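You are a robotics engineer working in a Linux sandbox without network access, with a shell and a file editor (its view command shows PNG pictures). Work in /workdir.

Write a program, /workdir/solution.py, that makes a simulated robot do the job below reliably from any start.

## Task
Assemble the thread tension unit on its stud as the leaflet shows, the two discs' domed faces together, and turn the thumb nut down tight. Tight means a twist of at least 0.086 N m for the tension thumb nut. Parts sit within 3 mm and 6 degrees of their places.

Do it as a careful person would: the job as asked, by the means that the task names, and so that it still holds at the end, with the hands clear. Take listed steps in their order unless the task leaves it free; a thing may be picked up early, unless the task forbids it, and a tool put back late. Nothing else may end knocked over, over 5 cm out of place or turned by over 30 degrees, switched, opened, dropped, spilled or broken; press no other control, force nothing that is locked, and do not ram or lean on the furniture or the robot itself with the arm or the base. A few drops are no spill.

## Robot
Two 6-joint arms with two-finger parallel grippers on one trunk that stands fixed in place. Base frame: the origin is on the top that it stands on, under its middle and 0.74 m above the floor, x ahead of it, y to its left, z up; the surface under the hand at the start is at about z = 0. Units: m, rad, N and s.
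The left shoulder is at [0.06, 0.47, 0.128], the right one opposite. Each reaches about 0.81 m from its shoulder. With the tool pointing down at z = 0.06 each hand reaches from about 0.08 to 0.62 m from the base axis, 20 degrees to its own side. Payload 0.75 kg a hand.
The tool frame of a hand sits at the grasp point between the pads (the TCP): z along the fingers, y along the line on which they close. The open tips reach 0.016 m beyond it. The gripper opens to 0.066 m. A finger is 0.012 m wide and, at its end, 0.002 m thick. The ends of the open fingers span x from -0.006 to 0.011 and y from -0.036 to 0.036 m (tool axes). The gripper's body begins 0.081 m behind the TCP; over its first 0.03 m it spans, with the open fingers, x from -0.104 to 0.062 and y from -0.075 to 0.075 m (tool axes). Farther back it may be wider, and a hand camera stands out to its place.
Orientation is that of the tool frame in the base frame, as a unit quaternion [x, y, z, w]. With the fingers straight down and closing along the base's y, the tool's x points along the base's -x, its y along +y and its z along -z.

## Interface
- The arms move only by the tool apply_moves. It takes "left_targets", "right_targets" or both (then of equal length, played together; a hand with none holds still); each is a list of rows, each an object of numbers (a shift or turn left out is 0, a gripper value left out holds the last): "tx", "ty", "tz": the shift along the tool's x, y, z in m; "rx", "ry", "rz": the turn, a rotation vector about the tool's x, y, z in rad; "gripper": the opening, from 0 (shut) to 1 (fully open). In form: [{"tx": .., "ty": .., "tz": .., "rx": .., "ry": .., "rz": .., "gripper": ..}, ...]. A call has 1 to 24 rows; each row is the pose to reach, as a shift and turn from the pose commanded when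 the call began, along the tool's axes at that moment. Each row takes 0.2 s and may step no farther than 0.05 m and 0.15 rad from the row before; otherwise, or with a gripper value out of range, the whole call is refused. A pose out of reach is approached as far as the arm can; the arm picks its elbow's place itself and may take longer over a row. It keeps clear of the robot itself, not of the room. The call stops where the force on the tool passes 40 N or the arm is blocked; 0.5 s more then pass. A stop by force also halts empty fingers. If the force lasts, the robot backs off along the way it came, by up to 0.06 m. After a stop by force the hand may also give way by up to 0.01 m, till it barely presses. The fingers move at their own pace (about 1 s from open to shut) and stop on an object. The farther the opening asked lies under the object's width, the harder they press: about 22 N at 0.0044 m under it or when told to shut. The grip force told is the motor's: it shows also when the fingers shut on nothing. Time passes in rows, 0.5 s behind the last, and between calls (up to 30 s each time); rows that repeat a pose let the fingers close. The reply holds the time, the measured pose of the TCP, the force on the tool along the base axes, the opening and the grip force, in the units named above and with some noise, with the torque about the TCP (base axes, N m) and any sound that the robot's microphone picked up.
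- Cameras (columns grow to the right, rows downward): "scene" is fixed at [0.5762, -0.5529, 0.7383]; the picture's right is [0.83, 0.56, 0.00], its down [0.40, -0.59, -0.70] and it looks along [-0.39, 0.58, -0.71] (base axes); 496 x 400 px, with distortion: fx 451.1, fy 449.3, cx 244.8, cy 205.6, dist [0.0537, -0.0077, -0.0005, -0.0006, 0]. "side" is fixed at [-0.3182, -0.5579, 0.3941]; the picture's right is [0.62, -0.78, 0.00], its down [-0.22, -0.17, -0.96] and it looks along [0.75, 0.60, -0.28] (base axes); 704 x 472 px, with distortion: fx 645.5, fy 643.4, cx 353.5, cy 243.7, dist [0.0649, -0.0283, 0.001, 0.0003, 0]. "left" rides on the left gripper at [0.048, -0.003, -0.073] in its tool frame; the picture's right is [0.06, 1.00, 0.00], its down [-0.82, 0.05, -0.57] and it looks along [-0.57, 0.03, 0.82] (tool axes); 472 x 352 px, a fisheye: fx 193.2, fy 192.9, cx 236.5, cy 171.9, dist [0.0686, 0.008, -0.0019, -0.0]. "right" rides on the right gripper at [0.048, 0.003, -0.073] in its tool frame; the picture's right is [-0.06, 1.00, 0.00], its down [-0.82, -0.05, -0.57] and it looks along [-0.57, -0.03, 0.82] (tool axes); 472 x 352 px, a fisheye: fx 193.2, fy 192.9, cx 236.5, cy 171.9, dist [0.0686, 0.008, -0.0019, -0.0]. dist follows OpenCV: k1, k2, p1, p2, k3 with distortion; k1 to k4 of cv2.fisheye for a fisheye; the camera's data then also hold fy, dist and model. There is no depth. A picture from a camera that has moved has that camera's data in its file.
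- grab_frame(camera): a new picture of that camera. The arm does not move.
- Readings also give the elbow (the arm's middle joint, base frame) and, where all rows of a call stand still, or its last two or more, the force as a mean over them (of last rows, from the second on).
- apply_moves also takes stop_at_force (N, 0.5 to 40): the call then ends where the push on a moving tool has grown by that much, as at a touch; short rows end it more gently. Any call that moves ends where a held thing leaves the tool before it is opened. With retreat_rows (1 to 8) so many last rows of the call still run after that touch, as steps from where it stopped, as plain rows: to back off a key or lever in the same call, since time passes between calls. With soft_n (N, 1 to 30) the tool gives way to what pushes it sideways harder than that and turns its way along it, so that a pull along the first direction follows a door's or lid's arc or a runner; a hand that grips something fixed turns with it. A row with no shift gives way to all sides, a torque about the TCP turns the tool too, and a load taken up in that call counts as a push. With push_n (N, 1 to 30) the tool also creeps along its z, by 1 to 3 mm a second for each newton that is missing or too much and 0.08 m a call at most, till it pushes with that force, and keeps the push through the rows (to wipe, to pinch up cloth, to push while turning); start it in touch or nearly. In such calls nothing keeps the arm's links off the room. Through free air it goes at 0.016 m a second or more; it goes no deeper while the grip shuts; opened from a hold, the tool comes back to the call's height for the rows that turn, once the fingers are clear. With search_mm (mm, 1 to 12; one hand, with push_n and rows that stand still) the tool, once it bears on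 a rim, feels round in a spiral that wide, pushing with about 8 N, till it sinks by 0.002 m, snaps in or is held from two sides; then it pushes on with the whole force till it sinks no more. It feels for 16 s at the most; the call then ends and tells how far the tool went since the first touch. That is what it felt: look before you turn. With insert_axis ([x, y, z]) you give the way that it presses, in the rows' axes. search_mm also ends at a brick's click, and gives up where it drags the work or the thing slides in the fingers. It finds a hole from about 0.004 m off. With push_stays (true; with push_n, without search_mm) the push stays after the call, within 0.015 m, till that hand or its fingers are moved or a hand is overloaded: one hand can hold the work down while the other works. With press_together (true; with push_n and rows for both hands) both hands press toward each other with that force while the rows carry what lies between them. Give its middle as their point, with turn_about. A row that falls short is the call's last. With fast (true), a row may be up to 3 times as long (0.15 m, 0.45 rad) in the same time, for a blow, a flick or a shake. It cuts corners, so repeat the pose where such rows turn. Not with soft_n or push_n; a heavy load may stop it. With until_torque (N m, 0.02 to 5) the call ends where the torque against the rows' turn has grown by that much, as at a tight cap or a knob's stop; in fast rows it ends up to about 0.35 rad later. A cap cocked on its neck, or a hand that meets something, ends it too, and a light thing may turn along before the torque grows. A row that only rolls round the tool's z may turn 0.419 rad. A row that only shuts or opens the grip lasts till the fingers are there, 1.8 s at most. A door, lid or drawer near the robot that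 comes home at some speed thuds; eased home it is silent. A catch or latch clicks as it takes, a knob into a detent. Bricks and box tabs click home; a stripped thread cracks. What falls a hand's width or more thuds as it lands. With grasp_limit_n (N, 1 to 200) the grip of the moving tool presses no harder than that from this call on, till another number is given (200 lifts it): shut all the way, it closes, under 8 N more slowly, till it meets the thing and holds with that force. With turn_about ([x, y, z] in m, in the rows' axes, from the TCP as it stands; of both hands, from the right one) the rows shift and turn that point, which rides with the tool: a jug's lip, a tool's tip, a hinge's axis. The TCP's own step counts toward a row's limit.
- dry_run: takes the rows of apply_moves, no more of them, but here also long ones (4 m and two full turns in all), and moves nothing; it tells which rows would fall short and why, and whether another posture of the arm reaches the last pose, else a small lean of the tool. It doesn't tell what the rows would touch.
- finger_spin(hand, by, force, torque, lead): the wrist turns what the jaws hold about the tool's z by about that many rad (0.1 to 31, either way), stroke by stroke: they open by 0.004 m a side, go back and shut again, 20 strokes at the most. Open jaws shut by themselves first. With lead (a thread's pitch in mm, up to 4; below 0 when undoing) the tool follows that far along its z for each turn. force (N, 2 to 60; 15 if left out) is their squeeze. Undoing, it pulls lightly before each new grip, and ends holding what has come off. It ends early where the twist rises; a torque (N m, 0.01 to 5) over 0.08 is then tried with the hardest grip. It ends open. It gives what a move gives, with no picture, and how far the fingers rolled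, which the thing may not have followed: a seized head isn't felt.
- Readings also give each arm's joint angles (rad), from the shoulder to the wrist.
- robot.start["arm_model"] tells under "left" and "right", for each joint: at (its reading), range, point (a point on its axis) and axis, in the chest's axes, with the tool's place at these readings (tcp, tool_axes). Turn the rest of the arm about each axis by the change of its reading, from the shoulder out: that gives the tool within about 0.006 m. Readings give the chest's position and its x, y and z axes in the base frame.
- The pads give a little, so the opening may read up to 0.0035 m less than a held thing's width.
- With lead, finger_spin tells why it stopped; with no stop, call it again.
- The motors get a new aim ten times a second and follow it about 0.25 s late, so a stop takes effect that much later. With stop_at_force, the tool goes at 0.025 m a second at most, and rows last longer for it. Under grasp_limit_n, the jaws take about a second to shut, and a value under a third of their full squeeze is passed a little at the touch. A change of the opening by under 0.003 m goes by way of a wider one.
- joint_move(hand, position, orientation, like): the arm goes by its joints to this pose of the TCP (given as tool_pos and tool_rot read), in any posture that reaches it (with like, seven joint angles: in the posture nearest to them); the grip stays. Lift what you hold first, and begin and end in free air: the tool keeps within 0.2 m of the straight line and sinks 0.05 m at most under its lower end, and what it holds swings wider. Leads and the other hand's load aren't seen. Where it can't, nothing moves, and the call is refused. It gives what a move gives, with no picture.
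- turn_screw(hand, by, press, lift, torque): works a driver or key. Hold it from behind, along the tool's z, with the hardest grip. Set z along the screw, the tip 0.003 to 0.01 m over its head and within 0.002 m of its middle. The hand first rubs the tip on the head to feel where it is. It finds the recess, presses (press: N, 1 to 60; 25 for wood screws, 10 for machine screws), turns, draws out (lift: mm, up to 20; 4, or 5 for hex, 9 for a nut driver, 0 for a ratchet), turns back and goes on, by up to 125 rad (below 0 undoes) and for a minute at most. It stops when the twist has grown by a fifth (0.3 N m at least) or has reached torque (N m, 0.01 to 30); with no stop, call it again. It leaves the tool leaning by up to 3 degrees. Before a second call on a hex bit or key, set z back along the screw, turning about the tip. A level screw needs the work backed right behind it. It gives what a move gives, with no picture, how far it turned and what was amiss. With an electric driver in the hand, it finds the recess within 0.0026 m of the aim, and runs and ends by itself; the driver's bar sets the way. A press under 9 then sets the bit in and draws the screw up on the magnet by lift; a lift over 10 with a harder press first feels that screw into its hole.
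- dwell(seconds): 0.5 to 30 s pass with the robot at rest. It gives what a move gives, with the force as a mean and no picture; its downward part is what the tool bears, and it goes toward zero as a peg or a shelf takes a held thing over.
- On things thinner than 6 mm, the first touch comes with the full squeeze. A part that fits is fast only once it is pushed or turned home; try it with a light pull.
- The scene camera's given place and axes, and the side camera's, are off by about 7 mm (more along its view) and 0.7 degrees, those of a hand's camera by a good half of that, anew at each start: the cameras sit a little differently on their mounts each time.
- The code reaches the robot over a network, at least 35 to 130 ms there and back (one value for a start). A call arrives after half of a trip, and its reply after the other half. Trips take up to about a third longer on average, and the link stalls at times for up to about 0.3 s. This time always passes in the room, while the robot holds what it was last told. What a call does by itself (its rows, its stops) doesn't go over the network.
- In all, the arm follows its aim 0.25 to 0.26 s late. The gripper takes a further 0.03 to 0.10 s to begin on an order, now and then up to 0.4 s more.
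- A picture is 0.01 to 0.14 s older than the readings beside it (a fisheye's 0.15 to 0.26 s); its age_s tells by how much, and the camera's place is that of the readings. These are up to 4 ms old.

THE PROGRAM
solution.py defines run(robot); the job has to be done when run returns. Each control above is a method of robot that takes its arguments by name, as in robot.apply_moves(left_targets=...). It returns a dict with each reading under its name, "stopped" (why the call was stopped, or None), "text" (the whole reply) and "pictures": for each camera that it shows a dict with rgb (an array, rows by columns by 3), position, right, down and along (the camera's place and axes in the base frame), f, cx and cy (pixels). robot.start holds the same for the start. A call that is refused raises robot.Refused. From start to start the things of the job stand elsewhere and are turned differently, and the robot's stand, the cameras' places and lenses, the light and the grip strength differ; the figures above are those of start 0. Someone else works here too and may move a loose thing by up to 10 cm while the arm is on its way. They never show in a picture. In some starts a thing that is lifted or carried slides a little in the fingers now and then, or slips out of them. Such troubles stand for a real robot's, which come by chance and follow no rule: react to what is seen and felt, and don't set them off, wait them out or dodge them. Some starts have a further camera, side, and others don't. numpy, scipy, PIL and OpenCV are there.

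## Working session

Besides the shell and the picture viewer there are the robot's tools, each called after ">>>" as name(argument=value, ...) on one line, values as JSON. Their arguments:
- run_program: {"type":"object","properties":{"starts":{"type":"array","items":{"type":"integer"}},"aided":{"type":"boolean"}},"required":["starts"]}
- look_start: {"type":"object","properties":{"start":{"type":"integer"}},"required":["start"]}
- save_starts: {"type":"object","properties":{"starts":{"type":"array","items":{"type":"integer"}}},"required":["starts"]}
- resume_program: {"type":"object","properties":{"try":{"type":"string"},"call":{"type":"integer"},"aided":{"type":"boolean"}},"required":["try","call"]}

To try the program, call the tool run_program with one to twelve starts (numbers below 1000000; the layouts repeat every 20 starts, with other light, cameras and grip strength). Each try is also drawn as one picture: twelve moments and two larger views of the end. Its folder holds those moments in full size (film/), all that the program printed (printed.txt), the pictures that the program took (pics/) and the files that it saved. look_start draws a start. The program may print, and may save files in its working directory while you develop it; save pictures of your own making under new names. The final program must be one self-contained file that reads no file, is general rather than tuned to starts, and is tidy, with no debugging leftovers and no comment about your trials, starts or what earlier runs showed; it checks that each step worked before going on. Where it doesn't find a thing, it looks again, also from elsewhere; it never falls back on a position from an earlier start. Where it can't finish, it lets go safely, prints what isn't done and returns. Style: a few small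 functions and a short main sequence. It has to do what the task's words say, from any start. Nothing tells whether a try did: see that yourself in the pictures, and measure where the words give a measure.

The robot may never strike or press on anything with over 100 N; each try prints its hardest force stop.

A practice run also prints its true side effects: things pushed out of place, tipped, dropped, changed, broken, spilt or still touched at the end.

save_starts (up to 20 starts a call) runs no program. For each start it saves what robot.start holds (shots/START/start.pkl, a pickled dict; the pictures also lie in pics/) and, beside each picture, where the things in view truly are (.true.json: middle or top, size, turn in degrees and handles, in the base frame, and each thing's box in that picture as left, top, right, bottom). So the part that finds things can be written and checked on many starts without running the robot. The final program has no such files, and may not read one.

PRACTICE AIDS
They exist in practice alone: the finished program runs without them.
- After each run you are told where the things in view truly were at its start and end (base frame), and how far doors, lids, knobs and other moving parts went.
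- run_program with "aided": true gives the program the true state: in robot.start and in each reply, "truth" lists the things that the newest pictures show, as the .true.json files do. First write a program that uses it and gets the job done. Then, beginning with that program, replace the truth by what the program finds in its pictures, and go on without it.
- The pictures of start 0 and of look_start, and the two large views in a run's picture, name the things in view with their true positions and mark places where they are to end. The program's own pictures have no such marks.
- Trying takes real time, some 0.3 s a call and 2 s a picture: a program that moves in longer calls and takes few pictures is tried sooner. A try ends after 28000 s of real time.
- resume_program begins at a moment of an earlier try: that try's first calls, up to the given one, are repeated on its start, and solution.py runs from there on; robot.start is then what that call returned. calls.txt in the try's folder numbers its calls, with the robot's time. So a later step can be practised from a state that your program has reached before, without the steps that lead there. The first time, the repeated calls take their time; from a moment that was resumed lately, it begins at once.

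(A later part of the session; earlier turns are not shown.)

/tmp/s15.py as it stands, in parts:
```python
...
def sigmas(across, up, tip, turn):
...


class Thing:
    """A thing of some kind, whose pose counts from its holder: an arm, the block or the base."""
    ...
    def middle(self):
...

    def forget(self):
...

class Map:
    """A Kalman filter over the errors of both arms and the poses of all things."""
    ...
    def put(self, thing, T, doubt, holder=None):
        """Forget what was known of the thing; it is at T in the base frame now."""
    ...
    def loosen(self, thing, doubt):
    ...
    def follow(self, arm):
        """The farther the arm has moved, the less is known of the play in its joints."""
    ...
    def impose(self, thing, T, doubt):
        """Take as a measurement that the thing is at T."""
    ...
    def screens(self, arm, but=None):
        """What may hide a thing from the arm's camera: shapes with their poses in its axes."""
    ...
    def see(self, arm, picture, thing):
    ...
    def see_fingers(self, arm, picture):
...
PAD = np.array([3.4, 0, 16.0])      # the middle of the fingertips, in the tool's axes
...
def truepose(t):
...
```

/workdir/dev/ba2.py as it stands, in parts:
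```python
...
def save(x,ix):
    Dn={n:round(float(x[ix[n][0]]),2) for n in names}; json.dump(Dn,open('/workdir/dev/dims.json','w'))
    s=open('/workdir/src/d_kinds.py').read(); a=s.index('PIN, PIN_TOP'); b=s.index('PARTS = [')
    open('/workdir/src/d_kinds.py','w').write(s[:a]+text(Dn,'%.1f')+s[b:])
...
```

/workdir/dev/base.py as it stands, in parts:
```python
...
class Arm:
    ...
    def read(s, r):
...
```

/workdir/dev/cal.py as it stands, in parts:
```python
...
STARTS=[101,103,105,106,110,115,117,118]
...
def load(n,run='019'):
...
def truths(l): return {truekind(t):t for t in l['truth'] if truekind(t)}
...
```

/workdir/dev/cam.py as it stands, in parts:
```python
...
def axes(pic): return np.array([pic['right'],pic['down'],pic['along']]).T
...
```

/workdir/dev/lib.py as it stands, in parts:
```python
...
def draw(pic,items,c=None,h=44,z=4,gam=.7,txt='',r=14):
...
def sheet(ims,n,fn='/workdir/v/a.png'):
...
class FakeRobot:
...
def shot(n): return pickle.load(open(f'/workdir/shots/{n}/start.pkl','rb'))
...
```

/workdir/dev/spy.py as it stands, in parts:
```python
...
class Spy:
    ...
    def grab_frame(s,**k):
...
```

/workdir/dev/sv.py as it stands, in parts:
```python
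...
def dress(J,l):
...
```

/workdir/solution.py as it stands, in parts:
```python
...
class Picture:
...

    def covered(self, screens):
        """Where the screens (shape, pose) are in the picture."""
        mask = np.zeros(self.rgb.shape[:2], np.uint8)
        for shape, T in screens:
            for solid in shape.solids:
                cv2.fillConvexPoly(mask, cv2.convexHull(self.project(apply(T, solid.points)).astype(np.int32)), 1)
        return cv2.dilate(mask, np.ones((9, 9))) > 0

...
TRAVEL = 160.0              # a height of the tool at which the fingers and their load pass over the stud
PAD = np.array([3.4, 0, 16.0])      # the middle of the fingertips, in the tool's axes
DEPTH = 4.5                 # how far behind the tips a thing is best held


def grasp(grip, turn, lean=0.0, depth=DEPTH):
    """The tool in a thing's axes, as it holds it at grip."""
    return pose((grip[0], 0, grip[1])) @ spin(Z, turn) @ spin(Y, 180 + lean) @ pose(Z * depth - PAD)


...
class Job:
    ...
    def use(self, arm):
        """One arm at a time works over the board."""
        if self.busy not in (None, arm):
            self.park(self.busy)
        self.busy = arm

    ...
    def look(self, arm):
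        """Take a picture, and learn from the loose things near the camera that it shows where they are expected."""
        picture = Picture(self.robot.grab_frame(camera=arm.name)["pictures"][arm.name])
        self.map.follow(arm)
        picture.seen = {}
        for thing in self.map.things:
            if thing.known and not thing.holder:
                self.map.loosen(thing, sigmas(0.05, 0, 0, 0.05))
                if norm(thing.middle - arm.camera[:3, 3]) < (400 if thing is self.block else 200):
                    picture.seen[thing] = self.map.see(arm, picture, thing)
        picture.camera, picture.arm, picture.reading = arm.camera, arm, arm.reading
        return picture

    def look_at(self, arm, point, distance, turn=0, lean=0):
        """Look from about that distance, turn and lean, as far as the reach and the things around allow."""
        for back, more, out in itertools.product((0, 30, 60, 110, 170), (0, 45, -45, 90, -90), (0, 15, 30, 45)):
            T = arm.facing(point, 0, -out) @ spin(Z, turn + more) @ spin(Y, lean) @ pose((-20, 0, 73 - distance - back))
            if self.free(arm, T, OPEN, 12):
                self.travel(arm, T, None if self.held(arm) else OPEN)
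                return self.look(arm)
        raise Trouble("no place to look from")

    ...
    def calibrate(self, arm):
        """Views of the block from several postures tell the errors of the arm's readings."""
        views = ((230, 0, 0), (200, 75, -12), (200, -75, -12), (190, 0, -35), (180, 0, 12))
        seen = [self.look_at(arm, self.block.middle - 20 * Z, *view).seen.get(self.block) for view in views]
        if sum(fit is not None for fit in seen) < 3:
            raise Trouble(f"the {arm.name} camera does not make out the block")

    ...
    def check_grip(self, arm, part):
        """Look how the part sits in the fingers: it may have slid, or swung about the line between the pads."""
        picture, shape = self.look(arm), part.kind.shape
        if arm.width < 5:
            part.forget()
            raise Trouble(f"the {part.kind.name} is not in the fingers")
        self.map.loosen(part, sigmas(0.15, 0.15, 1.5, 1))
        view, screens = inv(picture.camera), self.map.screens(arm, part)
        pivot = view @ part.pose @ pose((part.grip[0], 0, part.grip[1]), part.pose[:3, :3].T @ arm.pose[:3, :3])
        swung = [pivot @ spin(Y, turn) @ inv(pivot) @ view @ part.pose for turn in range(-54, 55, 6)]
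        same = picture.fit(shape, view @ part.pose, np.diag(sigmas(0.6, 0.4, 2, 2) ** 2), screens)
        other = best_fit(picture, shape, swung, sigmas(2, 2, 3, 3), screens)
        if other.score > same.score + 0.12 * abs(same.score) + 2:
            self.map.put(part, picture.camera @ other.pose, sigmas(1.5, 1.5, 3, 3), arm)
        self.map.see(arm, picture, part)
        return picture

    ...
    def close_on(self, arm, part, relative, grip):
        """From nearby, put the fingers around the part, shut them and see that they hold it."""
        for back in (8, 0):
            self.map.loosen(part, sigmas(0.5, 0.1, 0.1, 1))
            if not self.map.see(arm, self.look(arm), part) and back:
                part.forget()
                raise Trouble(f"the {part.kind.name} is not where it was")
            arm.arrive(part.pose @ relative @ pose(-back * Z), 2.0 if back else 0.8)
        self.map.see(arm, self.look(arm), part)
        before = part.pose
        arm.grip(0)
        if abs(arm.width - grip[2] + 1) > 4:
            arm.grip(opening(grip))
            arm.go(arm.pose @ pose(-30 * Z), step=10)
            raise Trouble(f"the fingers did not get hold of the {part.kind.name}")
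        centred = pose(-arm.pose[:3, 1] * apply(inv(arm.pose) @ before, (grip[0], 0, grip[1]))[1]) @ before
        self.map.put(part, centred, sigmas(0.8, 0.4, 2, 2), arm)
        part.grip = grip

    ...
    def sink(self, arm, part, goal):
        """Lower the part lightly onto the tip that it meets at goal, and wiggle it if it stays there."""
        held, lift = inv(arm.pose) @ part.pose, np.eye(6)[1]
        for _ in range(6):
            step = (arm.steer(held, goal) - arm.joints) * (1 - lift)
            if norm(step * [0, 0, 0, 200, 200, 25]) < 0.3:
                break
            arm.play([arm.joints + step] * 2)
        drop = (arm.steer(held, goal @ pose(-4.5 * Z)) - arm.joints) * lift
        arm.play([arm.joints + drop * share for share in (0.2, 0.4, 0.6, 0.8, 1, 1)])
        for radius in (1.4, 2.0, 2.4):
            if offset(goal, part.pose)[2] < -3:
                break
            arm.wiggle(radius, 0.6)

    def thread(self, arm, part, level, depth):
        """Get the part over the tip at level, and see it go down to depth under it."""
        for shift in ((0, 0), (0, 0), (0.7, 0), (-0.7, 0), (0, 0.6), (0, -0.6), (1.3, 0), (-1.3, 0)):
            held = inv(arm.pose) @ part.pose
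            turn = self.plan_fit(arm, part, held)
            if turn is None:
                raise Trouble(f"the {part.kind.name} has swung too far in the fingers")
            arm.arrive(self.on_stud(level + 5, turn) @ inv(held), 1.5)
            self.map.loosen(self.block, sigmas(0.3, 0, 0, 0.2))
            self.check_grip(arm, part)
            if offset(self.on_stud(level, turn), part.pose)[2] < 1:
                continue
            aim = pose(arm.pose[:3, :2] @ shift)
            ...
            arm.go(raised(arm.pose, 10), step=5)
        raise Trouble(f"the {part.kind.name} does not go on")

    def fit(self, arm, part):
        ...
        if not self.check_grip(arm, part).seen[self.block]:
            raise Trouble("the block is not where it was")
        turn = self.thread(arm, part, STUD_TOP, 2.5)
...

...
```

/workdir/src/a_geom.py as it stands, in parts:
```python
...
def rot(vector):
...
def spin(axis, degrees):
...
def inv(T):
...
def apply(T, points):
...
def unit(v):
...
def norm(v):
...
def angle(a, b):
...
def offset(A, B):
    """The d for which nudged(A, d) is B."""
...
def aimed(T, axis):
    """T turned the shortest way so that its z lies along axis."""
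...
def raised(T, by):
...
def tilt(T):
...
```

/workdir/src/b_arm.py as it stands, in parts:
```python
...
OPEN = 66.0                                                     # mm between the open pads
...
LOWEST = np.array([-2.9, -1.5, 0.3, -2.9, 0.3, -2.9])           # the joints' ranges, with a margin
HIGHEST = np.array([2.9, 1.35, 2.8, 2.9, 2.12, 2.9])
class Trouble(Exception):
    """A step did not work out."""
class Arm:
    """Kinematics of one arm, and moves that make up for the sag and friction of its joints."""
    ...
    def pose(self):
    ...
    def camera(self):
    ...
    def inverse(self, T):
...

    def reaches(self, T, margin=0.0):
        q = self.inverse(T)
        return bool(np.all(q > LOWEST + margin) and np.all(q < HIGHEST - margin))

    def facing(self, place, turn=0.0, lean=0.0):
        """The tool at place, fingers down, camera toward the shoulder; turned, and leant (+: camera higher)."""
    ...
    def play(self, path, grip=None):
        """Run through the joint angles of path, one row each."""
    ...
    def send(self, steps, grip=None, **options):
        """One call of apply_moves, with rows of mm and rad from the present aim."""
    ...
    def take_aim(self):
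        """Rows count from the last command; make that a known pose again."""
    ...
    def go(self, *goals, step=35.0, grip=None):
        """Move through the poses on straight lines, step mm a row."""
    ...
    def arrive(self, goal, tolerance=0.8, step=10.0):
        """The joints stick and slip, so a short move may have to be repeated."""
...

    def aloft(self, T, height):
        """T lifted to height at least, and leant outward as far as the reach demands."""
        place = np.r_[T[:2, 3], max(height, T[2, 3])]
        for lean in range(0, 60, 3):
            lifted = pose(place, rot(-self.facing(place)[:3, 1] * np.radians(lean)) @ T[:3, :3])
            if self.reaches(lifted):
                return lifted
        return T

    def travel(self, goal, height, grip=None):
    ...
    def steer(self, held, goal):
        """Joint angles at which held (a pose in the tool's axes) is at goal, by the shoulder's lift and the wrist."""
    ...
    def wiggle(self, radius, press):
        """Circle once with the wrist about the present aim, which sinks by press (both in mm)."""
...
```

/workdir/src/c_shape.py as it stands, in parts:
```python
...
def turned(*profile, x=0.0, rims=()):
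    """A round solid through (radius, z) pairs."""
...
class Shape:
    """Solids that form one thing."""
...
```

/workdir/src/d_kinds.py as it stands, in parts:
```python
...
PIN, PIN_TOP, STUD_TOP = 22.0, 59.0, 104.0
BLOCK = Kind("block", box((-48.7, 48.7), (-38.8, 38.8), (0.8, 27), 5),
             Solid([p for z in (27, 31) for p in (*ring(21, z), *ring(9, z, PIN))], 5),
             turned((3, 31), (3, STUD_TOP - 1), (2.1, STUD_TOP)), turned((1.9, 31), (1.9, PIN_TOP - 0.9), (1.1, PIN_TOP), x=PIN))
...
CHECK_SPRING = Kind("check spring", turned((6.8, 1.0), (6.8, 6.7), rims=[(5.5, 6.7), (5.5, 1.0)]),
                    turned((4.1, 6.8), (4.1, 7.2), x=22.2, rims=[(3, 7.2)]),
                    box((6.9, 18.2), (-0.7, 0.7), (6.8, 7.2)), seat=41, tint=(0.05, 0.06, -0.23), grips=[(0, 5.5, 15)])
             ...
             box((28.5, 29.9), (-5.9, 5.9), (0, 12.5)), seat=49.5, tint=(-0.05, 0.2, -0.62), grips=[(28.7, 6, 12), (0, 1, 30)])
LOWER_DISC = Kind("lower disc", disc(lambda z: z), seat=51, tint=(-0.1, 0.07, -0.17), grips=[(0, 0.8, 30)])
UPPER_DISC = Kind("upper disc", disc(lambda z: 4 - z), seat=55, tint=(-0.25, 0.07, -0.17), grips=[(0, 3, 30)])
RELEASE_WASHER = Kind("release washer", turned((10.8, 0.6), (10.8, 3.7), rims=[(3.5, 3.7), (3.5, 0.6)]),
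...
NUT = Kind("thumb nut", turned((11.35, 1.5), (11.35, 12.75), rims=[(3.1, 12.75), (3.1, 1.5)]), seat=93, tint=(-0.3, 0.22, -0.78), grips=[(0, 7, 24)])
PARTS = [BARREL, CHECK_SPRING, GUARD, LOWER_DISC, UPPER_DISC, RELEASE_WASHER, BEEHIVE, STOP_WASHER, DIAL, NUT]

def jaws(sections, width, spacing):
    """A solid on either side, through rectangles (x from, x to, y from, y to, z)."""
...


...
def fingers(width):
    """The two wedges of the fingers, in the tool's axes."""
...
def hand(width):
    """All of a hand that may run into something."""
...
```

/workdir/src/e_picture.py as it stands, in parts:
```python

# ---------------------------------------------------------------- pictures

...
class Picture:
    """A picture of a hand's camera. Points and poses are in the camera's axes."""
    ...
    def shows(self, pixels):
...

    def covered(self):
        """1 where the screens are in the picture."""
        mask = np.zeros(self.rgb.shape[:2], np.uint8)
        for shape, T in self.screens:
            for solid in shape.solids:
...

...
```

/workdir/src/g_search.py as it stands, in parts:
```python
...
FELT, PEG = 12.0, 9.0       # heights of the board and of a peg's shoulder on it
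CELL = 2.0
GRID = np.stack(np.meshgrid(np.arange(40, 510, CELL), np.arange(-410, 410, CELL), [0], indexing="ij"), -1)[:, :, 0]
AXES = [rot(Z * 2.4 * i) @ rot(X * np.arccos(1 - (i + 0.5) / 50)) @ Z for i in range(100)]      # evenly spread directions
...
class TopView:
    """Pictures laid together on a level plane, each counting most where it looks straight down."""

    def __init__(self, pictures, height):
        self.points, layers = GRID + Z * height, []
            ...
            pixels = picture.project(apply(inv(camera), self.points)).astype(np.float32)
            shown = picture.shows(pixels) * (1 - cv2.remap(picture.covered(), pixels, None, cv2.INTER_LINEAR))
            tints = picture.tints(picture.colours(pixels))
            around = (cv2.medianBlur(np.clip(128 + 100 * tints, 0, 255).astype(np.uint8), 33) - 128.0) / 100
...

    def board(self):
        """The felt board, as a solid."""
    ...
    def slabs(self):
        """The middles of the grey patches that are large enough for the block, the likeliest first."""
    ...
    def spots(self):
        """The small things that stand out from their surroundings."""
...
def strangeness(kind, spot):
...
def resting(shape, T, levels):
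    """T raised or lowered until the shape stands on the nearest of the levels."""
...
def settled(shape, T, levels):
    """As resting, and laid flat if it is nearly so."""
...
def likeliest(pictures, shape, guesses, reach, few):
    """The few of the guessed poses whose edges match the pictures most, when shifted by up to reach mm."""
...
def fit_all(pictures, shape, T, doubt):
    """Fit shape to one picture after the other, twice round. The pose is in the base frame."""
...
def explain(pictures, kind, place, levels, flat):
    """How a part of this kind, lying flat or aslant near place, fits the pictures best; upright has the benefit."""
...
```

```bash
cd /workdir; python3 - <<'E'
def sub(fn,a,b):
    s=open(fn).read(); assert s.count(a)==1,(fn,a,s.count(a)); open(fn,'w').write(s.replace(a,b))
sub('src/d_kinds.py','tint=(-0.1, 0.07, -0.17)','tint=(-0.17, 0.07, -0.17)')
sub('src/d_kinds.py','tint=(-0.25, 0.07, -0.17)','tint=(-0.17, 0.07, -0.17)')
sub('src/b_arm.py','''    def reaches(self, T, margin=0.0):
        q = self.inverse(T)
        return bool(np.all(q > LOWEST + margin) and np.all(q < HIGHEST - margin))
''','''    def ease(self, T):
        """How far all joints are from the ends of their ranges at T."""
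        q = self.inverse(T)
        return min(np.min(q - LOWEST), np.min(HIGHEST - q))

    def reaches(self, T, margin=0.0):
        return self.ease(T) > margin
''')
sub('src/b_arm.py','''    def aloft(self, T, height):
        """T lifted to height at least, and leant outward as far as the reach demands."""
        place = np.r_[T[:2, 3], max(height, T[2, 3])]
        for lean in range(0, 60, 3):
            lifted = pose(place, rot(-self.facing(place)[:3, 1] * np.radians(lean)) @ T[:3, :3])
            if self.reaches(lifted):
                return lifted
        return T
''','''    def leant(self, T, pivot, most=60):
        """T leant outward about pivot as far as the reach demands, if most degrees will do."""
        axis = -self.facing(pivot)[:3, 1]
        tries = (pose(pivot) @ spin(axis, lean) @ pose(-pivot) @ T for lean in range(0, most + 1, 2))
        return next(filter(self.reaches, tries), T)

    def aloft(self, T, height):
        """T lifted to height at least."""
        lifted = raised(T, max(height - T[2, 3], 0))
        lifted = self.leant(lifted, lifted[:3, 3])
        return lifted if self.reaches(lifted) else T
''')
sub('src/e_picture.py','''    def covered(self):
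        """1 where the screens are in the picture."""
        mask = np.zeros(self.rgb.shape[:2], np.uint8)
        for shape, T in self.screens:''','''    def covered(self, screens):
        """1 where the screens (shape, pose) are in the picture."""
        mask = np.zeros(self.rgb.shape[:2], np.uint8)
        for shape, T in screens:''')
sub('src/g_search.py','def __init__(self, pictures, height):','def __init__(self, pictures, height, ignored=()):')
sub('src/g_search.py','''            shown = picture.shows(pixels) * (1 - cv2.remap(picture.covered(), pixels, None, cv2.INTER_LINEAR))
''','''            covered = picture.covered(picture.screens + [(thing.kind.shape, inv(camera) @ thing.pose) for thing in ignored])
            shown = picture.shows(pixels) * (1 - cv2.remap(covered, pixels, None, cv2.INTER_LINEAR))
''')
sub('src/g_search.py','''CELL = 2.0
''','''LEVELS = (0.0, FELT, FELT + PEG)
CELL = 2.0
''')
E
cat > src/h_job.py <<'E'


# ---------------------------------------------------------------- moving about and looking

TRAVEL = 170.0              # a height of the tool at which the fingers and their load pass over the stud
SPOT = Shape(turned((13, 0), (13, 28)))
TRUNK = Shape(turned((45, 0), (45, 400)))
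SURVEY = ((390, 200, 0), (270, 200, 0), (140, 200, 0), (190, 90, -90), (190, 330, -90), (380, 330, -90), (380, 90, -90))


class Bench:
    """Both arms, and what they find out about the things before them."""

    def __init__(self, robot):
        self.robot, self.arms = robot, [Arm(robot, name) for name in ("left", "right")]
        self.block, self.parts = Thing(BLOCK), [Thing(kind) for kind in PARTS]
        self.map = Map(self.arms, [self.block] + self.parts)
        self.board, self.spots, self.unexamined = None, [], []
        for arm in self.arms:
            self.map.see_fingers(arm, Picture(robot.start["pictures"][arm.name]))

    def other(self, arm):
        return self.arms[arm is self.arms[0]]

    def nearest(self, point):
        return min(self.arms, key=lambda arm: norm(arm.shoulder - point))

    def on_stud(self, height, turn=0.0):
        return self.block.pose @ pose(Z * height) @ spin(Z, turn)

    def rise(self, arm):
        """A hand at the stud leaves along it."""
        tips = apply(inv(self.block.pose) @ arm.pose, PAD) if self.block.known else None
        if tips is not None and norm(tips[:2]) < 45 and tips[2] < STUD_TOP + 15:
            arm.go(arm.aloft(pose(self.block.pose[:3, 2] * (STUD_TOP + 20 - tips[2])) @ arm.pose, 0), step=12)

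    def park(self, arm):
        home = arm.facing((250, 430 * arm.side, 230))
        if norm(arm.pose[:3, 3] - home[:3, 3]) > 40:
            self.rise(arm)
            arm.travel(home, TRAVEL)

    def travel(self, arm, goal, grip=None):
        """One arm at a time works over the board."""
        self.park(self.other(arm))
        self.rise(arm)
        arm.travel(goal, TRAVEL, None if any(part.holder is arm for part in self.parts) else grip)

    def ground(self, points):
        """The height of the surface under each of the points; what stands outside the surveyed area is taken to be tall."""
        felt = self.board.gap(np.c_[points[:, :2], np.ones(len(points))]) < 0 if self.board else True
        return np.where((points[:, 0] > GRID[-1, -1, 0]) | (np.abs(points[:, 1]) > GRID[-1, -1, 1]), 90, FELT * felt)

    def headroom(self, T, width):
        points = apply(T, hand(width).points)
        return (points[:, 2] - self.ground(points)).min()

    def clearance(self, shape, T, but=None):
        """About how far shape at T is from all things but one, and from the spots where something was seen."""
        things = [thing for thing in self.map.things if thing.known and thing.holder not in self.arms]
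        others = [(thing.kind.shape, thing.pose) for thing in things if thing is not but] + [(TRUNK, pose())]
        others += [(SPOT, pose(spot.place * [1, 1, 0])) for spot in self.unexplained(self.spots)]
        return min([shape.gap(other, inv(T) @ place) for other, place in others
                    if norm(place[:2, 3] - T[:2, 3]) < (250 if other in (BLOCK.shape, TRUNK) else 130)], default=99)

    def unexplained(self, spots):
        middles = [part.middle for part in self.parts if part.known and not part.holder]
        return [spot for spot in spots if all(norm((spot.place - middle)[:2]) > 22 for middle in middles)]

    def free(self, arm, T, width, margin):
        return arm.reaches(T) and self.headroom(T, width) > margin and self.clearance(hand(width), T) > margin

    def look(self, arm):
        """Take a picture, and learn from the loose things near the camera that it shows where they are expected."""
        picture = Picture(self.robot.grab_frame(camera=arm.name)["pictures"][arm.name])
        self.map.follow(arm)
        picture.seen = {}
        for thing in self.map.things:
            if thing.known and not thing.holder:
                self.map.loosen(thing, sigmas(0.05, 0, 0, 0.05))
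                if norm(thing.middle - arm.camera[:3, 3]) < (400 if thing is self.block else 200):
                    picture.seen[thing] = self.map.see(arm, picture, thing)
        picture.camera, picture.arm, picture.reading, picture.screens = arm.camera, arm, arm.reading, self.map.screens(arm)
        return picture

    def look_at(self, arm, point, distance, turn=0, lean=0):
        """Look from about that distance, turn and lean, as far as the reach and the things around allow."""
        for back, more, out in itertools.product((0, 30, 60, 110, 170), (0, 45, -45, 90, -90), (0, 15, 30, 45)):
            T = arm.facing(point, 0, -out) @ spin(Z, turn + more) @ spin(Y, lean) @ pose((-20, 0, 73 - distance - back))
            if self.free(arm, T, OPEN, 12):
                self.travel(arm, T, OPEN)
                return self.look(arm)
        raise Trouble("there is no place to look from")

    def survey(self):
        """Look over the whole bench for the block and for the spots where parts may lie."""
        pictures = []
        for arm, (x, y, turn) in itertools.product(self.arms, SURVEY):
            self.travel(arm, pose((x, y * arm.side, 190)) @ spin(Z, turn * arm.side) @ spin(Y, 180), OPEN)
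            pictures.append(self.look(arm))
        if not any(picture.seen.get(self.block) for picture in pictures):
            self.board = self.board or TopView(pictures, FELT).board()
            self.find_block(TopView(pictures, FELT + 27).slabs())
            self.calibrate()
        view = TopView(pictures, FELT + 3, [self.block])
        self.board, self.spots = view.board(), view.spots()
        for part in self.parts:
            if part.known and not part.holder and all(norm((spot.place - part.middle)[:2]) > 22 for spot in self.spots):
                part.forget()
        self.unexamined = self.unexplained(self.spots)

    def find_block(self, places):
        self.block.forget()
        for place in places:
            picture = self.look_at(self.nearest(place), place, 220)
            guesses = [pose((*place[:2], FELT)) @ spin(Z, turn) for turn in range(0, 360, 10)]
            fits = [fit_all([picture], BLOCK.shape, T, sigmas(10, 6, 6, 6)) for T in likeliest([picture], BLOCK.shape, guesses, 25, 6)]
            best = max(fits, key=lambda fit: fit.score).pose
            best = max((fit_all([picture], BLOCK.shape, best @ spin(Z, turn), sigmas(1, 1, 1, 1)) for turn in (0, 180)), key=lambda fit: fit.score)
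            if best.share > 0.5:
                return self.map.put(self.block, best.pose, sigmas(15, 15, 5, 5))
        raise Trouble("the block is not in sight")

    def calibrate(self):
        """Views of the block from several postures tell the errors of the arms' readings."""
        first = self.nearest(self.block.middle)
        for arm in (first, self.other(first)):
            views = ((230, 0, 0), (200, 75, -12), (200, -75, -12), (190, 0, -35), (180, 0, 12))
            seen = [self.look_at(arm, self.block.middle - 20 * Z, *view).seen.get(self.block) for view in views]
            if sum(fit is not None for fit in seen) < 3:
                self.block.forget()
                raise Trouble(f"the {arm.name} camera does not make out the block")
            if arm is first and tilt(self.block.pose) < 5.5:
                level = self.ground(self.block.middle[None])
                self.map.impose(self.block, settled(BLOCK.shape, self.block.pose, level), sigmas(999, 0.1, 0.1, 999))
            elif arm is first:
                self.map.impose(self.block, resting(BLOCK.shape, self.block.pose, [0]), sigmas(999, 1, 99, 999))

    def examine(self, spot):
        """Look at a spot from three sides, and note the part that lies there."""
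        arm, found = self.nearest(spot.place), []
        pictures = [self.look_at(arm, spot.place, 125, *view) for view in ((0, -15), (100, -25), (-100, -25))]
        loose = sorted((part for part in self.parts if not part.holder), key=lambda part: strangeness(part.kind, spot))
        for flat, parts in ((True, loose[:5]), (False, loose[:3])):
            found += [(explain(pictures, part.kind, spot.place, LEVELS, flat), part) for part in parts]
            fit, part = max(found, key=lambda pair: pair[0].score * np.exp(-(strangeness(pair[1].kind, spot) / 5.5) ** 2 - 0.2 * pair[1].known))
            if fit.share > 0.66:
                break
        if fit.share > 0.5:
            tip = 1 if abs(fit.pose[2, 2]) > 0.995 else 4
            self.map.put(part, pose(fit.pose[:3, 3], settled(part.kind.shape, fit.pose, LEVELS)[:3, :3]), sigmas(2, 1.5, tip, 2))

    def find(self, part):
        """Examine the spots, those of the part's colour first, until it turns up."""
        if not self.unexamined:
            self.survey()
        self.unexamined.sort(key=lambda spot: strangeness(part.kind, spot))
        while self.unexamined and not part.known:
            self.examine(self.unexamined.pop(0))
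        if not part.known:
            raise Trouble(f"the {part.kind.name} is not in sight")

    def lose(self, thing, how):
        """The thing has to be searched for anew."""
        thing.forget()
        self.unexamined = []
        raise Trouble(f"the {thing.kind.name} {how}")
E
cat > src/i_hands.py <<'E'


# ---------------------------------------------------------------- handling the parts

DEPTH = 4.5                 # how far behind the tips a thing is best held
LEAN = 40                   # degrees from the axis of a part within which a hand can fit it


def grasp(grip, turn, lean):
    """The tool in a thing's axes, as it holds it at grip."""
    return pose((grip[0], 0, grip[1])) @ spin(Z, turn) @ spin(Y, 180 + lean) @ pose(Z * DEPTH - PAD)


def turns(kind, grip):
    """The ways round in which the fingers can take a part at grip."""
    return (0, 180) if grip[0] else (0, 180, 30, -30, 150, -150) if kind.keyed else range(0, 360, 15)


def opening(grip):
    return grip[2] + 11


def wide(part):
    """The opening at which the fingers pass all that is on the stud."""
    return max(42, 2 * round(part.kind.radius) + 10)


class Hands(Bench):
    """Takes the parts up, and sees to it that they are held the right way."""

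    def holding(self, arm, held, height, turn, most=16):
        """The tool as it holds a part on the stud's axis; both lean by up to most degrees if the reach demands it."""
        goal = self.on_stud(height, turn)
        return arm.leant(goal @ inv(held), goal[:3, 3], most)

    def plan_fit(self, arm, part, held, most=16):
        """For a part held so in the tool's axes: its turn on the stud, and the height at which to let it go."""
        kind, options = part.kind, []
        low = kind.seat + max(5 - apply(inv(held), fingers(OPEN).corners)[:, 2].min(), 2)
        for turn in () if held[2, 2] > -0.65 else (0,) if kind.keyed else range(0, 360, 10):
            top, seat = (self.holding(arm, held, height, turn, most) for height in (STUD_TOP + 8, low))
            if arm.reaches(top) and arm.reaches(seat):
                cost = abs(arm.inverse(top)[5]) + 2 * abs(seat[:3, 1] @ self.block.pose[:3, 0]) + tilt(inv(self.block.pose) @ top @ held)
                options.append((cost, turn))
        for (_, turn), height in itertools.product(sorted(options)[:3], low + np.arange(0, 1 if kind.keyed else 40, 5)):
            if self.clearance(hand(wide(part)), self.holding(arm, held, height, turn, most), part) > 2.5:
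                return turn, height
        return None

    def grasps(self, part, lying):
        """Each arm, grip and tool pose by which the part can be taken as it is lying, the easiest first."""
        options = []
        for grip in part.kind.grips:
            for turn, lean in itertools.product(turns(part.kind, grip), range(-180, 180, 10)):
                T = lying @ grasp(grip, turn, lean)
                short = max(min(0.7, grip[1] - 1.3) - self.headroom(T, opening(grip)), 0) / -T[2, 2] if T[2, 2] < -0.6 else 99
                cost = tilt(T @ spin(X, 180)) + 40 * part.kind.grips.index(grip) + 60 * (grip[0] * turn > 0) + 10 * (turn % 180 > 0) * part.kind.keyed
                options += [(cost + 6 * abs(arm.inverse(T)[5]) + norm(T[:3, 3] - arm.shoulder) / 10, arm, grip, T @ pose(-Z * short))
                            for arm in self.arms if short < DEPTH + 0.5 and arm.reaches(T, 0.05) and arm.reaches(T @ pose(-30 * Z), 0.05)]
        return [option[1:] for option in sorted(options, key=lambda option: option[0])]

    def plan_pick(self, part, lying, *tests):
        """The easiest of the grasps that is clear of other things and passes the first test that any of them passes."""
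        grasps = self.grasps(part, lying)
        for test in tests:
            failed = set()
            for arm, grip, T in grasps:
                held = inv(T) @ lying
                alike = arm, grip, *held[:3, 0 if part.kind.keyed else 2].round(2), held[0, 2].round(2)
                if alike not in failed and all(self.clearance(hand(opening(grip)), T @ pose(-back * Z), part) > 2 for back in (0, 30)):
                    if test(arm, held, grip):
                        return arm, grip, inv(held)
                    failed.add(alike)
        return None

    def pick(self, part):
        """Take the part up: if possible so that the same hand can fit it, else so that it can be handed over or set down."""
        lying = part.pose if part.holder else settled(part.kind.shape, part.pose, LEVELS)
        plan = self.plan_pick(part, lying,
                              lambda arm, held, grip: self.plan_fit(arm, part, held, 10 * part.kind.keyed),
                              lambda arm, held, grip: held[2, 2] > -0.65 and self.plan_handover(arm, part, held, grip),
                              lambda arm, held, grip: held[2, 2] < -0.65)
        if not plan:
            self.lose(part, "cannot be taken up as it lies")
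        arm, grip, relative = plan
        self.travel(arm, part.pose @ relative @ pose(-30 * Z), opening(grip))
        self.close_on(arm, part, relative, grip)
        arm.go(arm.aloft(raised(arm.pose, 25), 0), step=6)

    def close_on(self, arm, part, relative, grip):
        """From nearby, put the fingers around the part, shut them and see that they hold it."""
        for back in (8, 0):
            self.map.loosen(part, sigmas(0.5, 0.3, 0.1, 1) * (3 if back else 1))
            if not self.map.see(arm, self.look(arm), part) and back:
                if part.holder in self.arms:
                    raise Trouble(f"the {arm.name} camera does not make out the {part.kind.name}")
                self.lose(part, "is not where it was")
            arm.arrive(part.pose @ relative @ pose(-back * Z), 2.0 if back else 0.8)
        self.map.see(arm, self.look(arm), part)
        before = part.pose
        arm.grip(0, grasp_limit_n=200)
        if abs(arm.width - grip[2] + 1) > 4:
            arm.grip(opening(grip))
            arm.go(arm.aloft(arm.pose @ pose(-30 * Z), 0), step=10)
            raise Trouble(f"the fingers did not get hold of the {part.kind.name}")
        centred = pose(-arm.pose[:3, 1] * apply(inv(arm.pose) @ before, (grip[0], 0, grip[1]))[1]) @ before
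        self.map.put(part, centred, sigmas(0.8, 0.4, 2, 2), arm)
        part.grip = grip

    def check_grip(self, arm, part, touched=False):
        """Look how the part sits in the fingers: it may have slid, or swung about the line between the pads."""
        picture, shape = self.look(arm), part.kind.shape
        if arm.width < 4:
            self.lose(part, "has slipped out of the fingers")
        self.map.loosen(part, sigmas(0.15, 0.15, 1.5, 1))
        picture.screens = self.map.screens(arm, part)
        same = picture.fit(shape, inv(picture.camera) @ part.pose, np.diag(sigmas(0.6, 0.4, 2, 2) ** 2), picture.screens)
        if touched or same.share < 0.6:
            pivot = pose(apply(part.pose, (part.grip[0], 0, part.grip[1])), arm.pose[:3, :3])
            swung = [pivot @ spin(Y, turn) @ inv(pivot) @ part.pose for turn in range(-90, 91, 6)]
            fits = [fit_all([picture], shape, T, sigmas(2, 2, 3, 3)) for T in [part.pose] + likeliest([picture], shape, swung, 5, 5)]
            other = max(fits, key=lambda fit: fit.score - angle(fit.pose[:3, 2], part.pose[:3, 2]) / 8)
            if other.score > same.score + 0.15 * abs(same.score) + 3 and other.share > 0.5:
                self.map.put(part, other.pose, sigmas(1.5, 1.5, 3, 3), arm)
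        self.map.see(arm, picture, part)
        return picture

    def meetings(self, giver):
        """Poses in which a hand can hold something out to the other."""
        poses = [aimed(pose((290, 0, 230)), axis) @ spin(Z, turn) for axis in AXES if axis[1] * giver.side < -0.2 for turn in range(0, 360, 30)]
        return [T for T in poses if giver.reaches(T, 0.2) and giver.reaches(T @ pose(-70 * Z))]

    def plan_handover(self, giver, part, held, holds):
        """Where the giver holds the part out, and the grip and the grasp by which the other hand can take it and fit it."""
        taker, meetings, options = self.other(giver), self.meetings(giver), []
        for grip in part.kind.grips:
            for turn, lean in itertools.product(turns(part.kind, grip), (0, 15, -15, 30, -30)):
                T = held @ grasp(grip, turn, lean)
                gap = min(hand(holds[2]).gap(hand(width), T) for width in (grip[2], opening(grip))) if T[2, 2] < 0.5 else 0
                if gap > 2:
                    options.append((abs(lean) / 10 - min(gap, 6) + T[0, 2] * 0 - inv(T)[0, 2], grip, grasp(grip, turn, lean)))
        for _, grip, relative in sorted(options, key=lambda option: option[0])[:40]:
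            if self.plan_fit(taker, part, inv(relative), 10 * part.kind.keyed):
                def ease(T):
                    taking = T @ held @ relative
                    return min(giver.ease(T), taker.ease(taking), taker.ease(taking @ pose(-110 * Z)) + 0.1, -taking[1, 2] * taker.side)
                best = max(meetings, key=ease)
                if ease(best) > 0.2:
                    return best, grip, relative
        return None

    def hand_over(self, giver, part, meeting, grip, relative):
        taker, holds = self.other(giver), part.grip
        self.travel(giver, meeting)
        self.check_grip(giver, part)
        taker.go(part.pose @ relative @ pose(-110 * Z), part.pose @ relative @ pose(-35 * Z), grip=opening(grip))
        try:
            self.close_on(taker, part, relative, grip)
            giver.grip(opening(holds))
        finally:
            leaving = giver if part.holder is taker else taker
            leaving.go(leaving.pose @ pose(-30 * Z), leaving.pose @ pose(-70 * Z), step=10)
            self.park(leaving)

    def put_down(self, arm, part):
        """Set the part on a free place of the felt: upright if that can be, and so that a hand can take and fit it from there."""
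        held = inv(arm.pose) @ part.pose
        places = sorted(GRID[::12, ::12].reshape(-1, 3), key=lambda place: norm(place - [280, 0, 0]))
        places = (place for place in places if self.board.gap(place + Z) < -20 and self.clearance(SPOT, pose(place + FELT * Z)) > 35)
        for place, turn in itertools.product(itertools.islice(places, 8), range(0, 360, 30)):
            T = pose(place) @ spin(Z, turn) @ (inv(held) if held[2, 2] < -0.65 else spin(Y, 180))
            T = raised(T, 1 + FELT - min(apply(T @ held, part.kind.shape.corners)[:, 2].min(), apply(T, hand(OPEN).corners)[:, 2].min()))
            lying = resting(part.kind.shape, T @ held, [FELT])
            if self.free(arm, T, opening(part.grip), 0.5) and (held[2, 2] > -0.65 or self.plan_pick(
                    part, lying, lambda taker, taken, grip: self.plan_fit(taker, part, taken, 10 * part.kind.keyed))):
                self.travel(arm, arm.aloft(raised(T, 15), 0))
                arm.arrive(T, 1.5, step=3)
                arm.grip(opening(part.grip))
                self.map.put(part, lying, sigmas(2, 1, 1, 3))
                return arm.go(arm.aloft(T @ pose(-40 * Z), 0), step=10)
        raise Trouble(f"there is no place to set the {part.kind.name} down")
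E
cat > src/j_job.py <<'E'


# ---------------------------------------------------------------- the job

DRAW = 44.0                 # mm by which the block may be drawn nearer
TIGHT = 0.16                # N m: the twist asked for, with the wrist's friction and a margin


class Job(Hands):
    """Builds the unit up on the stud."""

    def sink(self, arm, part, goal):
        """Lower the part lightly onto the tip that it meets at goal, and wiggle it if it stays there."""
        held, lift = inv(arm.pose) @ part.pose, np.eye(6)[1]
        for _ in range(6):
            step = (arm.steer(held, goal) - arm.joints) * (1 - lift)
            if norm(step * [0, 0, 0, 200, 200, 25]) < 0.3:
                break
            arm.play([arm.joints + step] * 2)
        drop = (arm.steer(held, goal @ pose(-4.5 * Z)) - arm.joints) * lift
        arm.play([arm.joints + drop * share for share in (0.2, 0.4, 0.6, 0.8, 1, 1)])
        for radius in (1.4, 2.0, 2.4):
            if offset(goal, part.pose)[2] < -3:
                break
            arm.wiggle(radius, 0.6)

    def carry(self, arm, part, height, turn):
        return self.holding(arm, inv(arm.pose) @ part.pose, height, turn)

    def plan_again(self, arm, part):
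        plan = self.plan_fit(arm, part, inv(arm.pose) @ part.pose)
        if not plan:
            raise Trouble(f"the {part.kind.name} has swung too far in the fingers")
        return plan

    def thread(self, arm, part, level, depth):
        """Get the part over the tip at level, and see it go down to depth under it."""
        for shift in ((0, 0), (0, 0), (0.7, 0), (-0.7, 0), (0, 0.6), (0, -0.6), (1.3, 0), (-1.3, 0)):
            turn, release = self.plan_again(arm, part)
            arm.arrive(self.carry(arm, part, level + 5, turn), 1.5)
            self.map.loosen(self.block, sigmas(0.3, 0, 0, 0.2))
            self.check_grip(arm, part)
            if offset(self.on_stud(level, turn), part.pose)[2] < 1:
                continue
            self.sink(arm, part, pose(arm.pose[:3, :2] @ shift) @ self.on_stud(level, turn))
            self.check_grip(arm, part, touched=True)
            if offset(self.on_stud(level, turn), part.pose)[2] < -depth and tilt(inv(self.block.pose) @ part.pose) < 22:
                return turn, release
            arm.go(arm.aloft(pose(self.block.pose[:3, 2] * 10) @ arm.pose, 0), step=5)
        raise Trouble(f"the {part.kind.name} does not go on")

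    def fit(self, arm, part, turn):
        """Put the part on the stud, and a keyed one on the pin too; the nut is left on the stud's tip."""
        self.travel(arm, arm.aloft(self.on_stud(STUD_TOP + 35, turn) @ inv(part.pose) @ arm.pose, 0))
        self.map.loosen(self.block, sigmas(0.5, 0, 0, 0.5))
        if not self.check_grip(arm, part).seen[self.block]:
            self.block.forget()
            raise Trouble("the block is not where it was")
        turn, release = self.thread(arm, part, STUD_TOP, 2.5)
        if part.kind.keyed:
            level = PIN_TOP - (6.5 if part.kind is CHECK_SPRING else 0)
            arm.go(self.carry(arm, part, level + 12, turn), step=4)
            self.check_grip(arm, part, touched=True)
            turn, release = self.thread(arm, part, level, 4 if part.kind is CHECK_SPRING else 2.5)
        if part.kind is not NUT:
            arm.go(self.carry(arm, part, release, turn), step=3)
        rest = part.pose if part.kind is NUT else self.on_stud(part.kind.seat, turn)
        arm.grip(wide(part))
        self.map.put(part, rest, sigmas(0.5, 1, 2, 2), self.block)
        self.map.loosen(self.block, sigmas(0.7, 0, 0, 0.7))
        self.rise(arm)

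    def check_seat(self, arm, part):
        picture = self.look_at(arm, part.middle, 115, 0, -25)
        self.map.see(arm, picture, part)

    def advance(self, part):
        """Take the next step with the part; true once it is on the stud."""
        if not self.block.known:
            self.survey()
        elif not part.known:
            self.find(part)
        elif part.holder not in self.arms:
            self.pick(part)
        else:
            arm = part.holder
            self.check_grip(arm, part)
            held = inv(arm.pose) @ part.pose
            if plan := self.plan_fit(arm, part, held):
                self.fit(arm, part, plan[0])
                self.check_seat(arm, part)
                return True
            if held[2, 2] > -0.65 and (plan := self.plan_handover(arm, part, held, part.grip)):
                self.hand_over(arm, part, *plan)
            else:
                self.put_down(arm, part)
        return False

    def assemble(self, part):
        troubles = 0
        for _ in range(30):
            try:
                if self.advance(part):
                    return
            except Trouble as trouble:
                print(f"Trying again: {trouble}.")
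                troubles += 1
                if troubles == 6:
                    break
        raise Trouble(f"the {part.kind.name} could not be fitted")

    def at_stud(self, arm, height, roll, off=2.0):
        """The tool along the stud with its tips at height and its last joint at roll; off is the stud's x in its axes."""
        T = self.on_stud(height) @ spin(Y, 180) @ pose(-PAD[2] * Z)
        return T @ spin(Z, np.degrees(roll - arm.inverse(T)[5])) @ pose(-off * X)

    def draw_near(self):
        """Turning the nut takes a hand that stands upright over it; if none reaches, pull the block a little by its stud."""
        def ease(arm, shift):
            return arm.ease(pose(shift) @ self.at_stud(arm, STUD_TOP, 0))
        if any(ease(arm, 0 * Z) > 0 for arm in self.arms):
            return
        shifts = [rot(Z * np.radians(turn)) @ X * length for length in np.arange(20, DRAW + 1, 6) for turn in range(90, 271, 10)]
        options = [(min(ease(arm, shift), 0.06) * 400 + min(self.clearance(BLOCK.shape, pose(shift) @ self.block.pose, self.block), 8)
                    - norm(shift) / 20 + arm.side, arm, shift) for arm in self.arms for shift in shifts]
        _, arm, shift = max(options, key=lambda option: option[0])
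        T = self.at_stud(arm, 42, 0, PAD[0])
        T = T @ pose(PAD) @ spin(Z, 90 - angle(T[:3, 0], shift) * 0) @ pose(-PAD)
        self.travel(arm, arm.aloft(raised(T, STUD_TOP - 25), 0), 20)
        self.look(arm)
        arm.go(arm.leant(T, apply(T, PAD)), step=8)
        arm.grip(0, grasp_limit_n=15)
        start = arm.pose
        for pull in range(20, 80, 4):
            arm.go(pose(unit(shift) * pull) @ start, step=6)
            if norm(arm.pose[:3, 3] - start[:3, 3]) > norm(shift) - 3:
                break
        arm.go(arm.pose)
        arm.grip(20)
        self.map.put(self.block, pose((arm.pose - start)[:3, 3] * [1, 1, 0]) @ self.block.pose, sigmas(3, 0.1, 0.1, 10))
        if not self.look_at(arm, self.block.middle - 20 * Z, 200).seen[self.block]:
            self.block.forget()

    def nut_height(self, arm, nut):
        self.map.loosen(self.block, sigmas(0.3, 0, 0, 0.3))
        self.map.loosen(nut, sigmas(0.1, 1.5, 0.1, 0))
        self.map.see(arm, self.look(arm), nut)
        return offset(self.block.pose, nut.pose)[2]

    def stroke(self, arm, height):
        """Turn the nut by nearly a turn with a light grip; true if it met with resistance."""
        arm.arrive(self.at_stud(arm, height + 4, -2.7), 1.0)
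        arm.grip(0, grasp_limit_n=6)
        stopped = arm.send([np.r_[0, 0, 0, 0, 0, 0.3 * row] for row in range(1, 19)], until_torque=0.05)["stopped"]
        if stopped:
            arm.take_aim()
        arm.grip(36)
        arm.send([np.r_[0, 0, 0, 0, 0, (-2.7 - arm.reading[5]) * row / 14] for row in range(1, 15)])
        return bool(stopped)

    def wrench(self, arm):
        """Turn the nut a little with the hardest grip; gives the twist that it stood."""
        arm.arrive(self.at_stud(arm, NUT.seat + 4, -2.2, PAD[0]), 0.7)
        arm.grip(0, grasp_limit_n=200)
        twists = []
        for _ in range(3):
            arm.send([np.r_[0, 0, 0, 0, 0, turn] for turn in (0.05, 0.1, 0.1, 0.1, 0.1)])
            twists.append(-arm.twist)
        arm.grip(36)
        return np.mean(twists[1:])

    def tighten(self):
        nut, arm = self.parts[-1], max(self.arms, key=lambda arm: arm.ease(self.at_stud(arm, STUD_TOP, 0)))
        self.travel(arm, arm.aloft(self.at_stud(arm, STUD_TOP + 25, -2.7), 0), 36)
        height = self.nut_height(arm, nut)
        for _ in range(20):
            stopped, height = self.stroke(arm, height), self.nut_height(arm, nut)
            if stopped and height < NUT.seat + 2:
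                break
        else:
            raise Trouble("the thumb nut does not run down")
        if not any(self.wrench(arm) > TIGHT for _ in range(8)):
            raise Trouble("the thumb nut does not come tight")

    def withdraw(self):
        """Set down what is still held, and take the hands away."""
        for part in self.parts:
            if part.holder in self.arms:
                self.put_down(part.holder, part)
        for arm in self.arms:
            self.park(arm)


def run(robot):
    job = Job(robot)
    try:
        job.survey()
        job.draw_near()
        for part in job.parts:
            job.assemble(part)
        job.tighten()
        print("The tension unit is assembled and the thumb nut is tight.")
    except (Trouble, robot.Refused) as trouble:
        print(f"Not finished: {trouble}.")
    job.withdraw()
E
python3 - <<'E'
def sub(fn,a,b):
    s=open(fn).read(); assert s.count(a)==1,(fn,a,s.count(a)); open(fn,'w').write(s.replace(a,b))
sub('/workdir/src/d_kinds.py','''def jaws(sections''','''PAD = np.array([3.4, 0, 16.0])      # the middle of the fingertips, in the tool's axes


def jaws(sections''')
E
cat > /tmp/fb.py <<'E'
exec(open('/workdir/dev/sv.py').read())
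for n in STARTS:
    log=load(n); J=Job(FakeRobot(shot(n))); sv=[dress(J,l) for l in log if l['tag']=='survey']; t0=time.time()
    V=TopView(sv,39); b=TopView(sv,12).board(); pl=V.slabs()
    cal=[l for l in log if 'calibrate' in l['tag']]; t=truths(cal[0])[BLOCK]; o=f"{n} {pl[0][:2].round()} T{truepose(t)[:2,3]} y{t['yaw']}"
    for l in (cal[0],cal[5]):
        picture=dress(J,l); place=pl[0]
        guesses = [pose((*place[:2], FELT)) @ spin(Z, turn) for turn in range(0, 360, 10)]
        fits = [fit_all([picture], BLOCK.shape, T, sigmas(10, 6, 6, 6)) for T in likeliest([picture], BLOCK.shape, guesses, 25, 6)]
        best = max(fits, key=lambda fit: fit.score).pose
        F=sorted((fit_all([picture], BLOCK.shape, best @ spin(Z, turn), sigmas(1, 1, 1, 1)) for turn in (0, 180)), key=lambda fit: -fit.score)
        o+=f" | y{np.degrees(np.arctan2(F[0].pose[1,0],F[0].pose[0,0])):.0f} {F[0].share:.2f} {F[0].score:.0f}/{F[1].score:.0f} t{tilt(F[0].pose):.0f}"
    print(o,b.corners[:,:2].min(0).round(),b.corners[:,:2].max(0).round(),round(time.time()-t0),flush=True)
E
OMP_NUM_THREADS=1 python3 /tmp/fb.py
```

```text
101 [325.  32.] T[317.  28.] y122.0 | y126 0.93 381/306 t2 | y124 0.94 325/249 t3 [ 193. -407.] [513. 401.] 11
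103 [408.  55.] T[403.  53.] y178.0 | y179 0.89 391/312 t3 | y177 0.72 210/145 t4 [ 173. -404.] [523. 402.] 8
105 [439.  14.] T[449.  12.] y-94.0 | y-91 0.82 344/251 t1 | y-93 0.83 290/240 t3 [ 186. -404.] [505. 389.] 9
106 [425.  -4.] T[424.  -5.] y-92.0 | y-93 0.74 219/155 t5 | y-88 0.82 264/195 t6 [ 175. -402.] [523. 402.] 11
110 [228.  40.] T[240.  44.] y-131.0 | y-127 0.90 345/271 t1 | y-132 0.71 183/178 t4 [ 180. -412.] [515. 382.] 11
115 [411.  -2.] T[408. -10.] y-109.0 | y-111 0.93 371/299 t1 | y-110 0.84 289/222 t5 [ 195. -409.] [519. 401.] 8
117 [347. -33.] T[345. -33.] y-12.0 | y-13 0.83 296/198 t3 | y-16 0.88 339/264 t2 [ 191. -415.] [511. 390.] 9
118 [ 179. -194.] T[ 175. -200.] y-102.0 | y150 0.23 -103/-136 t0 | y-99 0.81 288/220 t8 [ 181. -417.] [518. 391.] 10
```

```bash
cd /workdir; cat > /tmp/fb2.py <<'E'
exec(open('/workdir/dev/sv.py').read())
ims=[]
for n,i in ((118,0),(110,5),(106,0)):
    log=load(n); J=Job(FakeRobot(shot(n)))
    cal=[l for l in log if 'calibrate' in l['tag']]; t=truths(cal[0])[BLOCK]; picture=dress(J,cal[i]); place=truepose(t)[:3,3]+[5,5,0]; t0=time.time()
    guesses = [pose((*place[:2], FELT)) @ spin(Y,tip)@ spin(Z, turn) for turn in range(0, 180, 6) for tip in (0,-12)]
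    G=likeliest([picture], BLOCK.shape, guesses, 25, 6)
    fits = [fit_all([picture], BLOCK.shape, T, sigmas(10, 8, 4, 3)) for T in G]
    print([(round(np.degrees(np.arctan2(f.pose[1,0],f.pose[0,0]))),round(f.share,2)) for f in fits],time.time()-t0)
    best = max(fits, key=lambda fit: fit.score).pose
    F=sorted((fit_all([picture], BLOCK.shape, best @ spin(Z, turn), sigmas(2, 4, 2, 1)) for turn in (0, 180)), key=lambda fit: -fit.score)
    print(n,[(round(f.share,2),round(f.score),tilt(f.pose)) for f in F])
    ims.append(draw(picture,[(BLOCK.shape,inv(picture.camera)@F[0].pose,picture.screens)],h=110,z=2.2,txt=str(n)))
sheet(ims,3)
E
OMP_NUM_THREADS=1 python3 /tmp/fb2.py
```

```text
[(149, np.float64(0.34)), (74, np.float64(0.76)), (61, np.float64(0.3)), (74, np.float64(0.75)), (74, np.float64(0.82)), (74, np.float64(0.82))] 3.704657793045044
118 [(np.float64(0.91), 307, np.float64(11.804029794880009)), (np.float64(0.82), 250, np.float64(11.823078428548815))]
[(12, np.float64(0.12)), (42, np.float64(0.15)), (132, np.float64(0.18)), (150, np.float64(0.13)), (138, np.float64(0.15)), (48, np.float64(0.14))] 4.882280349731445
110 [(np.float64(0.17), -135, np.float64(0.0)), (np.float64(0.16), -145, np.float64(0.0))]
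[(48, np.float64(0.3)), (72, np.float64(0.31)), (174, np.float64(0.28)), (87, np.float64(0.67)), (87, np.float64(0.48)), (87, np.float64(0.64))] 3.5610201358795166
106 [(np.float64(0.74), 216, np.float64(5.095738079844337)), (np.float64(0.66), 159, np.float64(6.030214611465281))]
```

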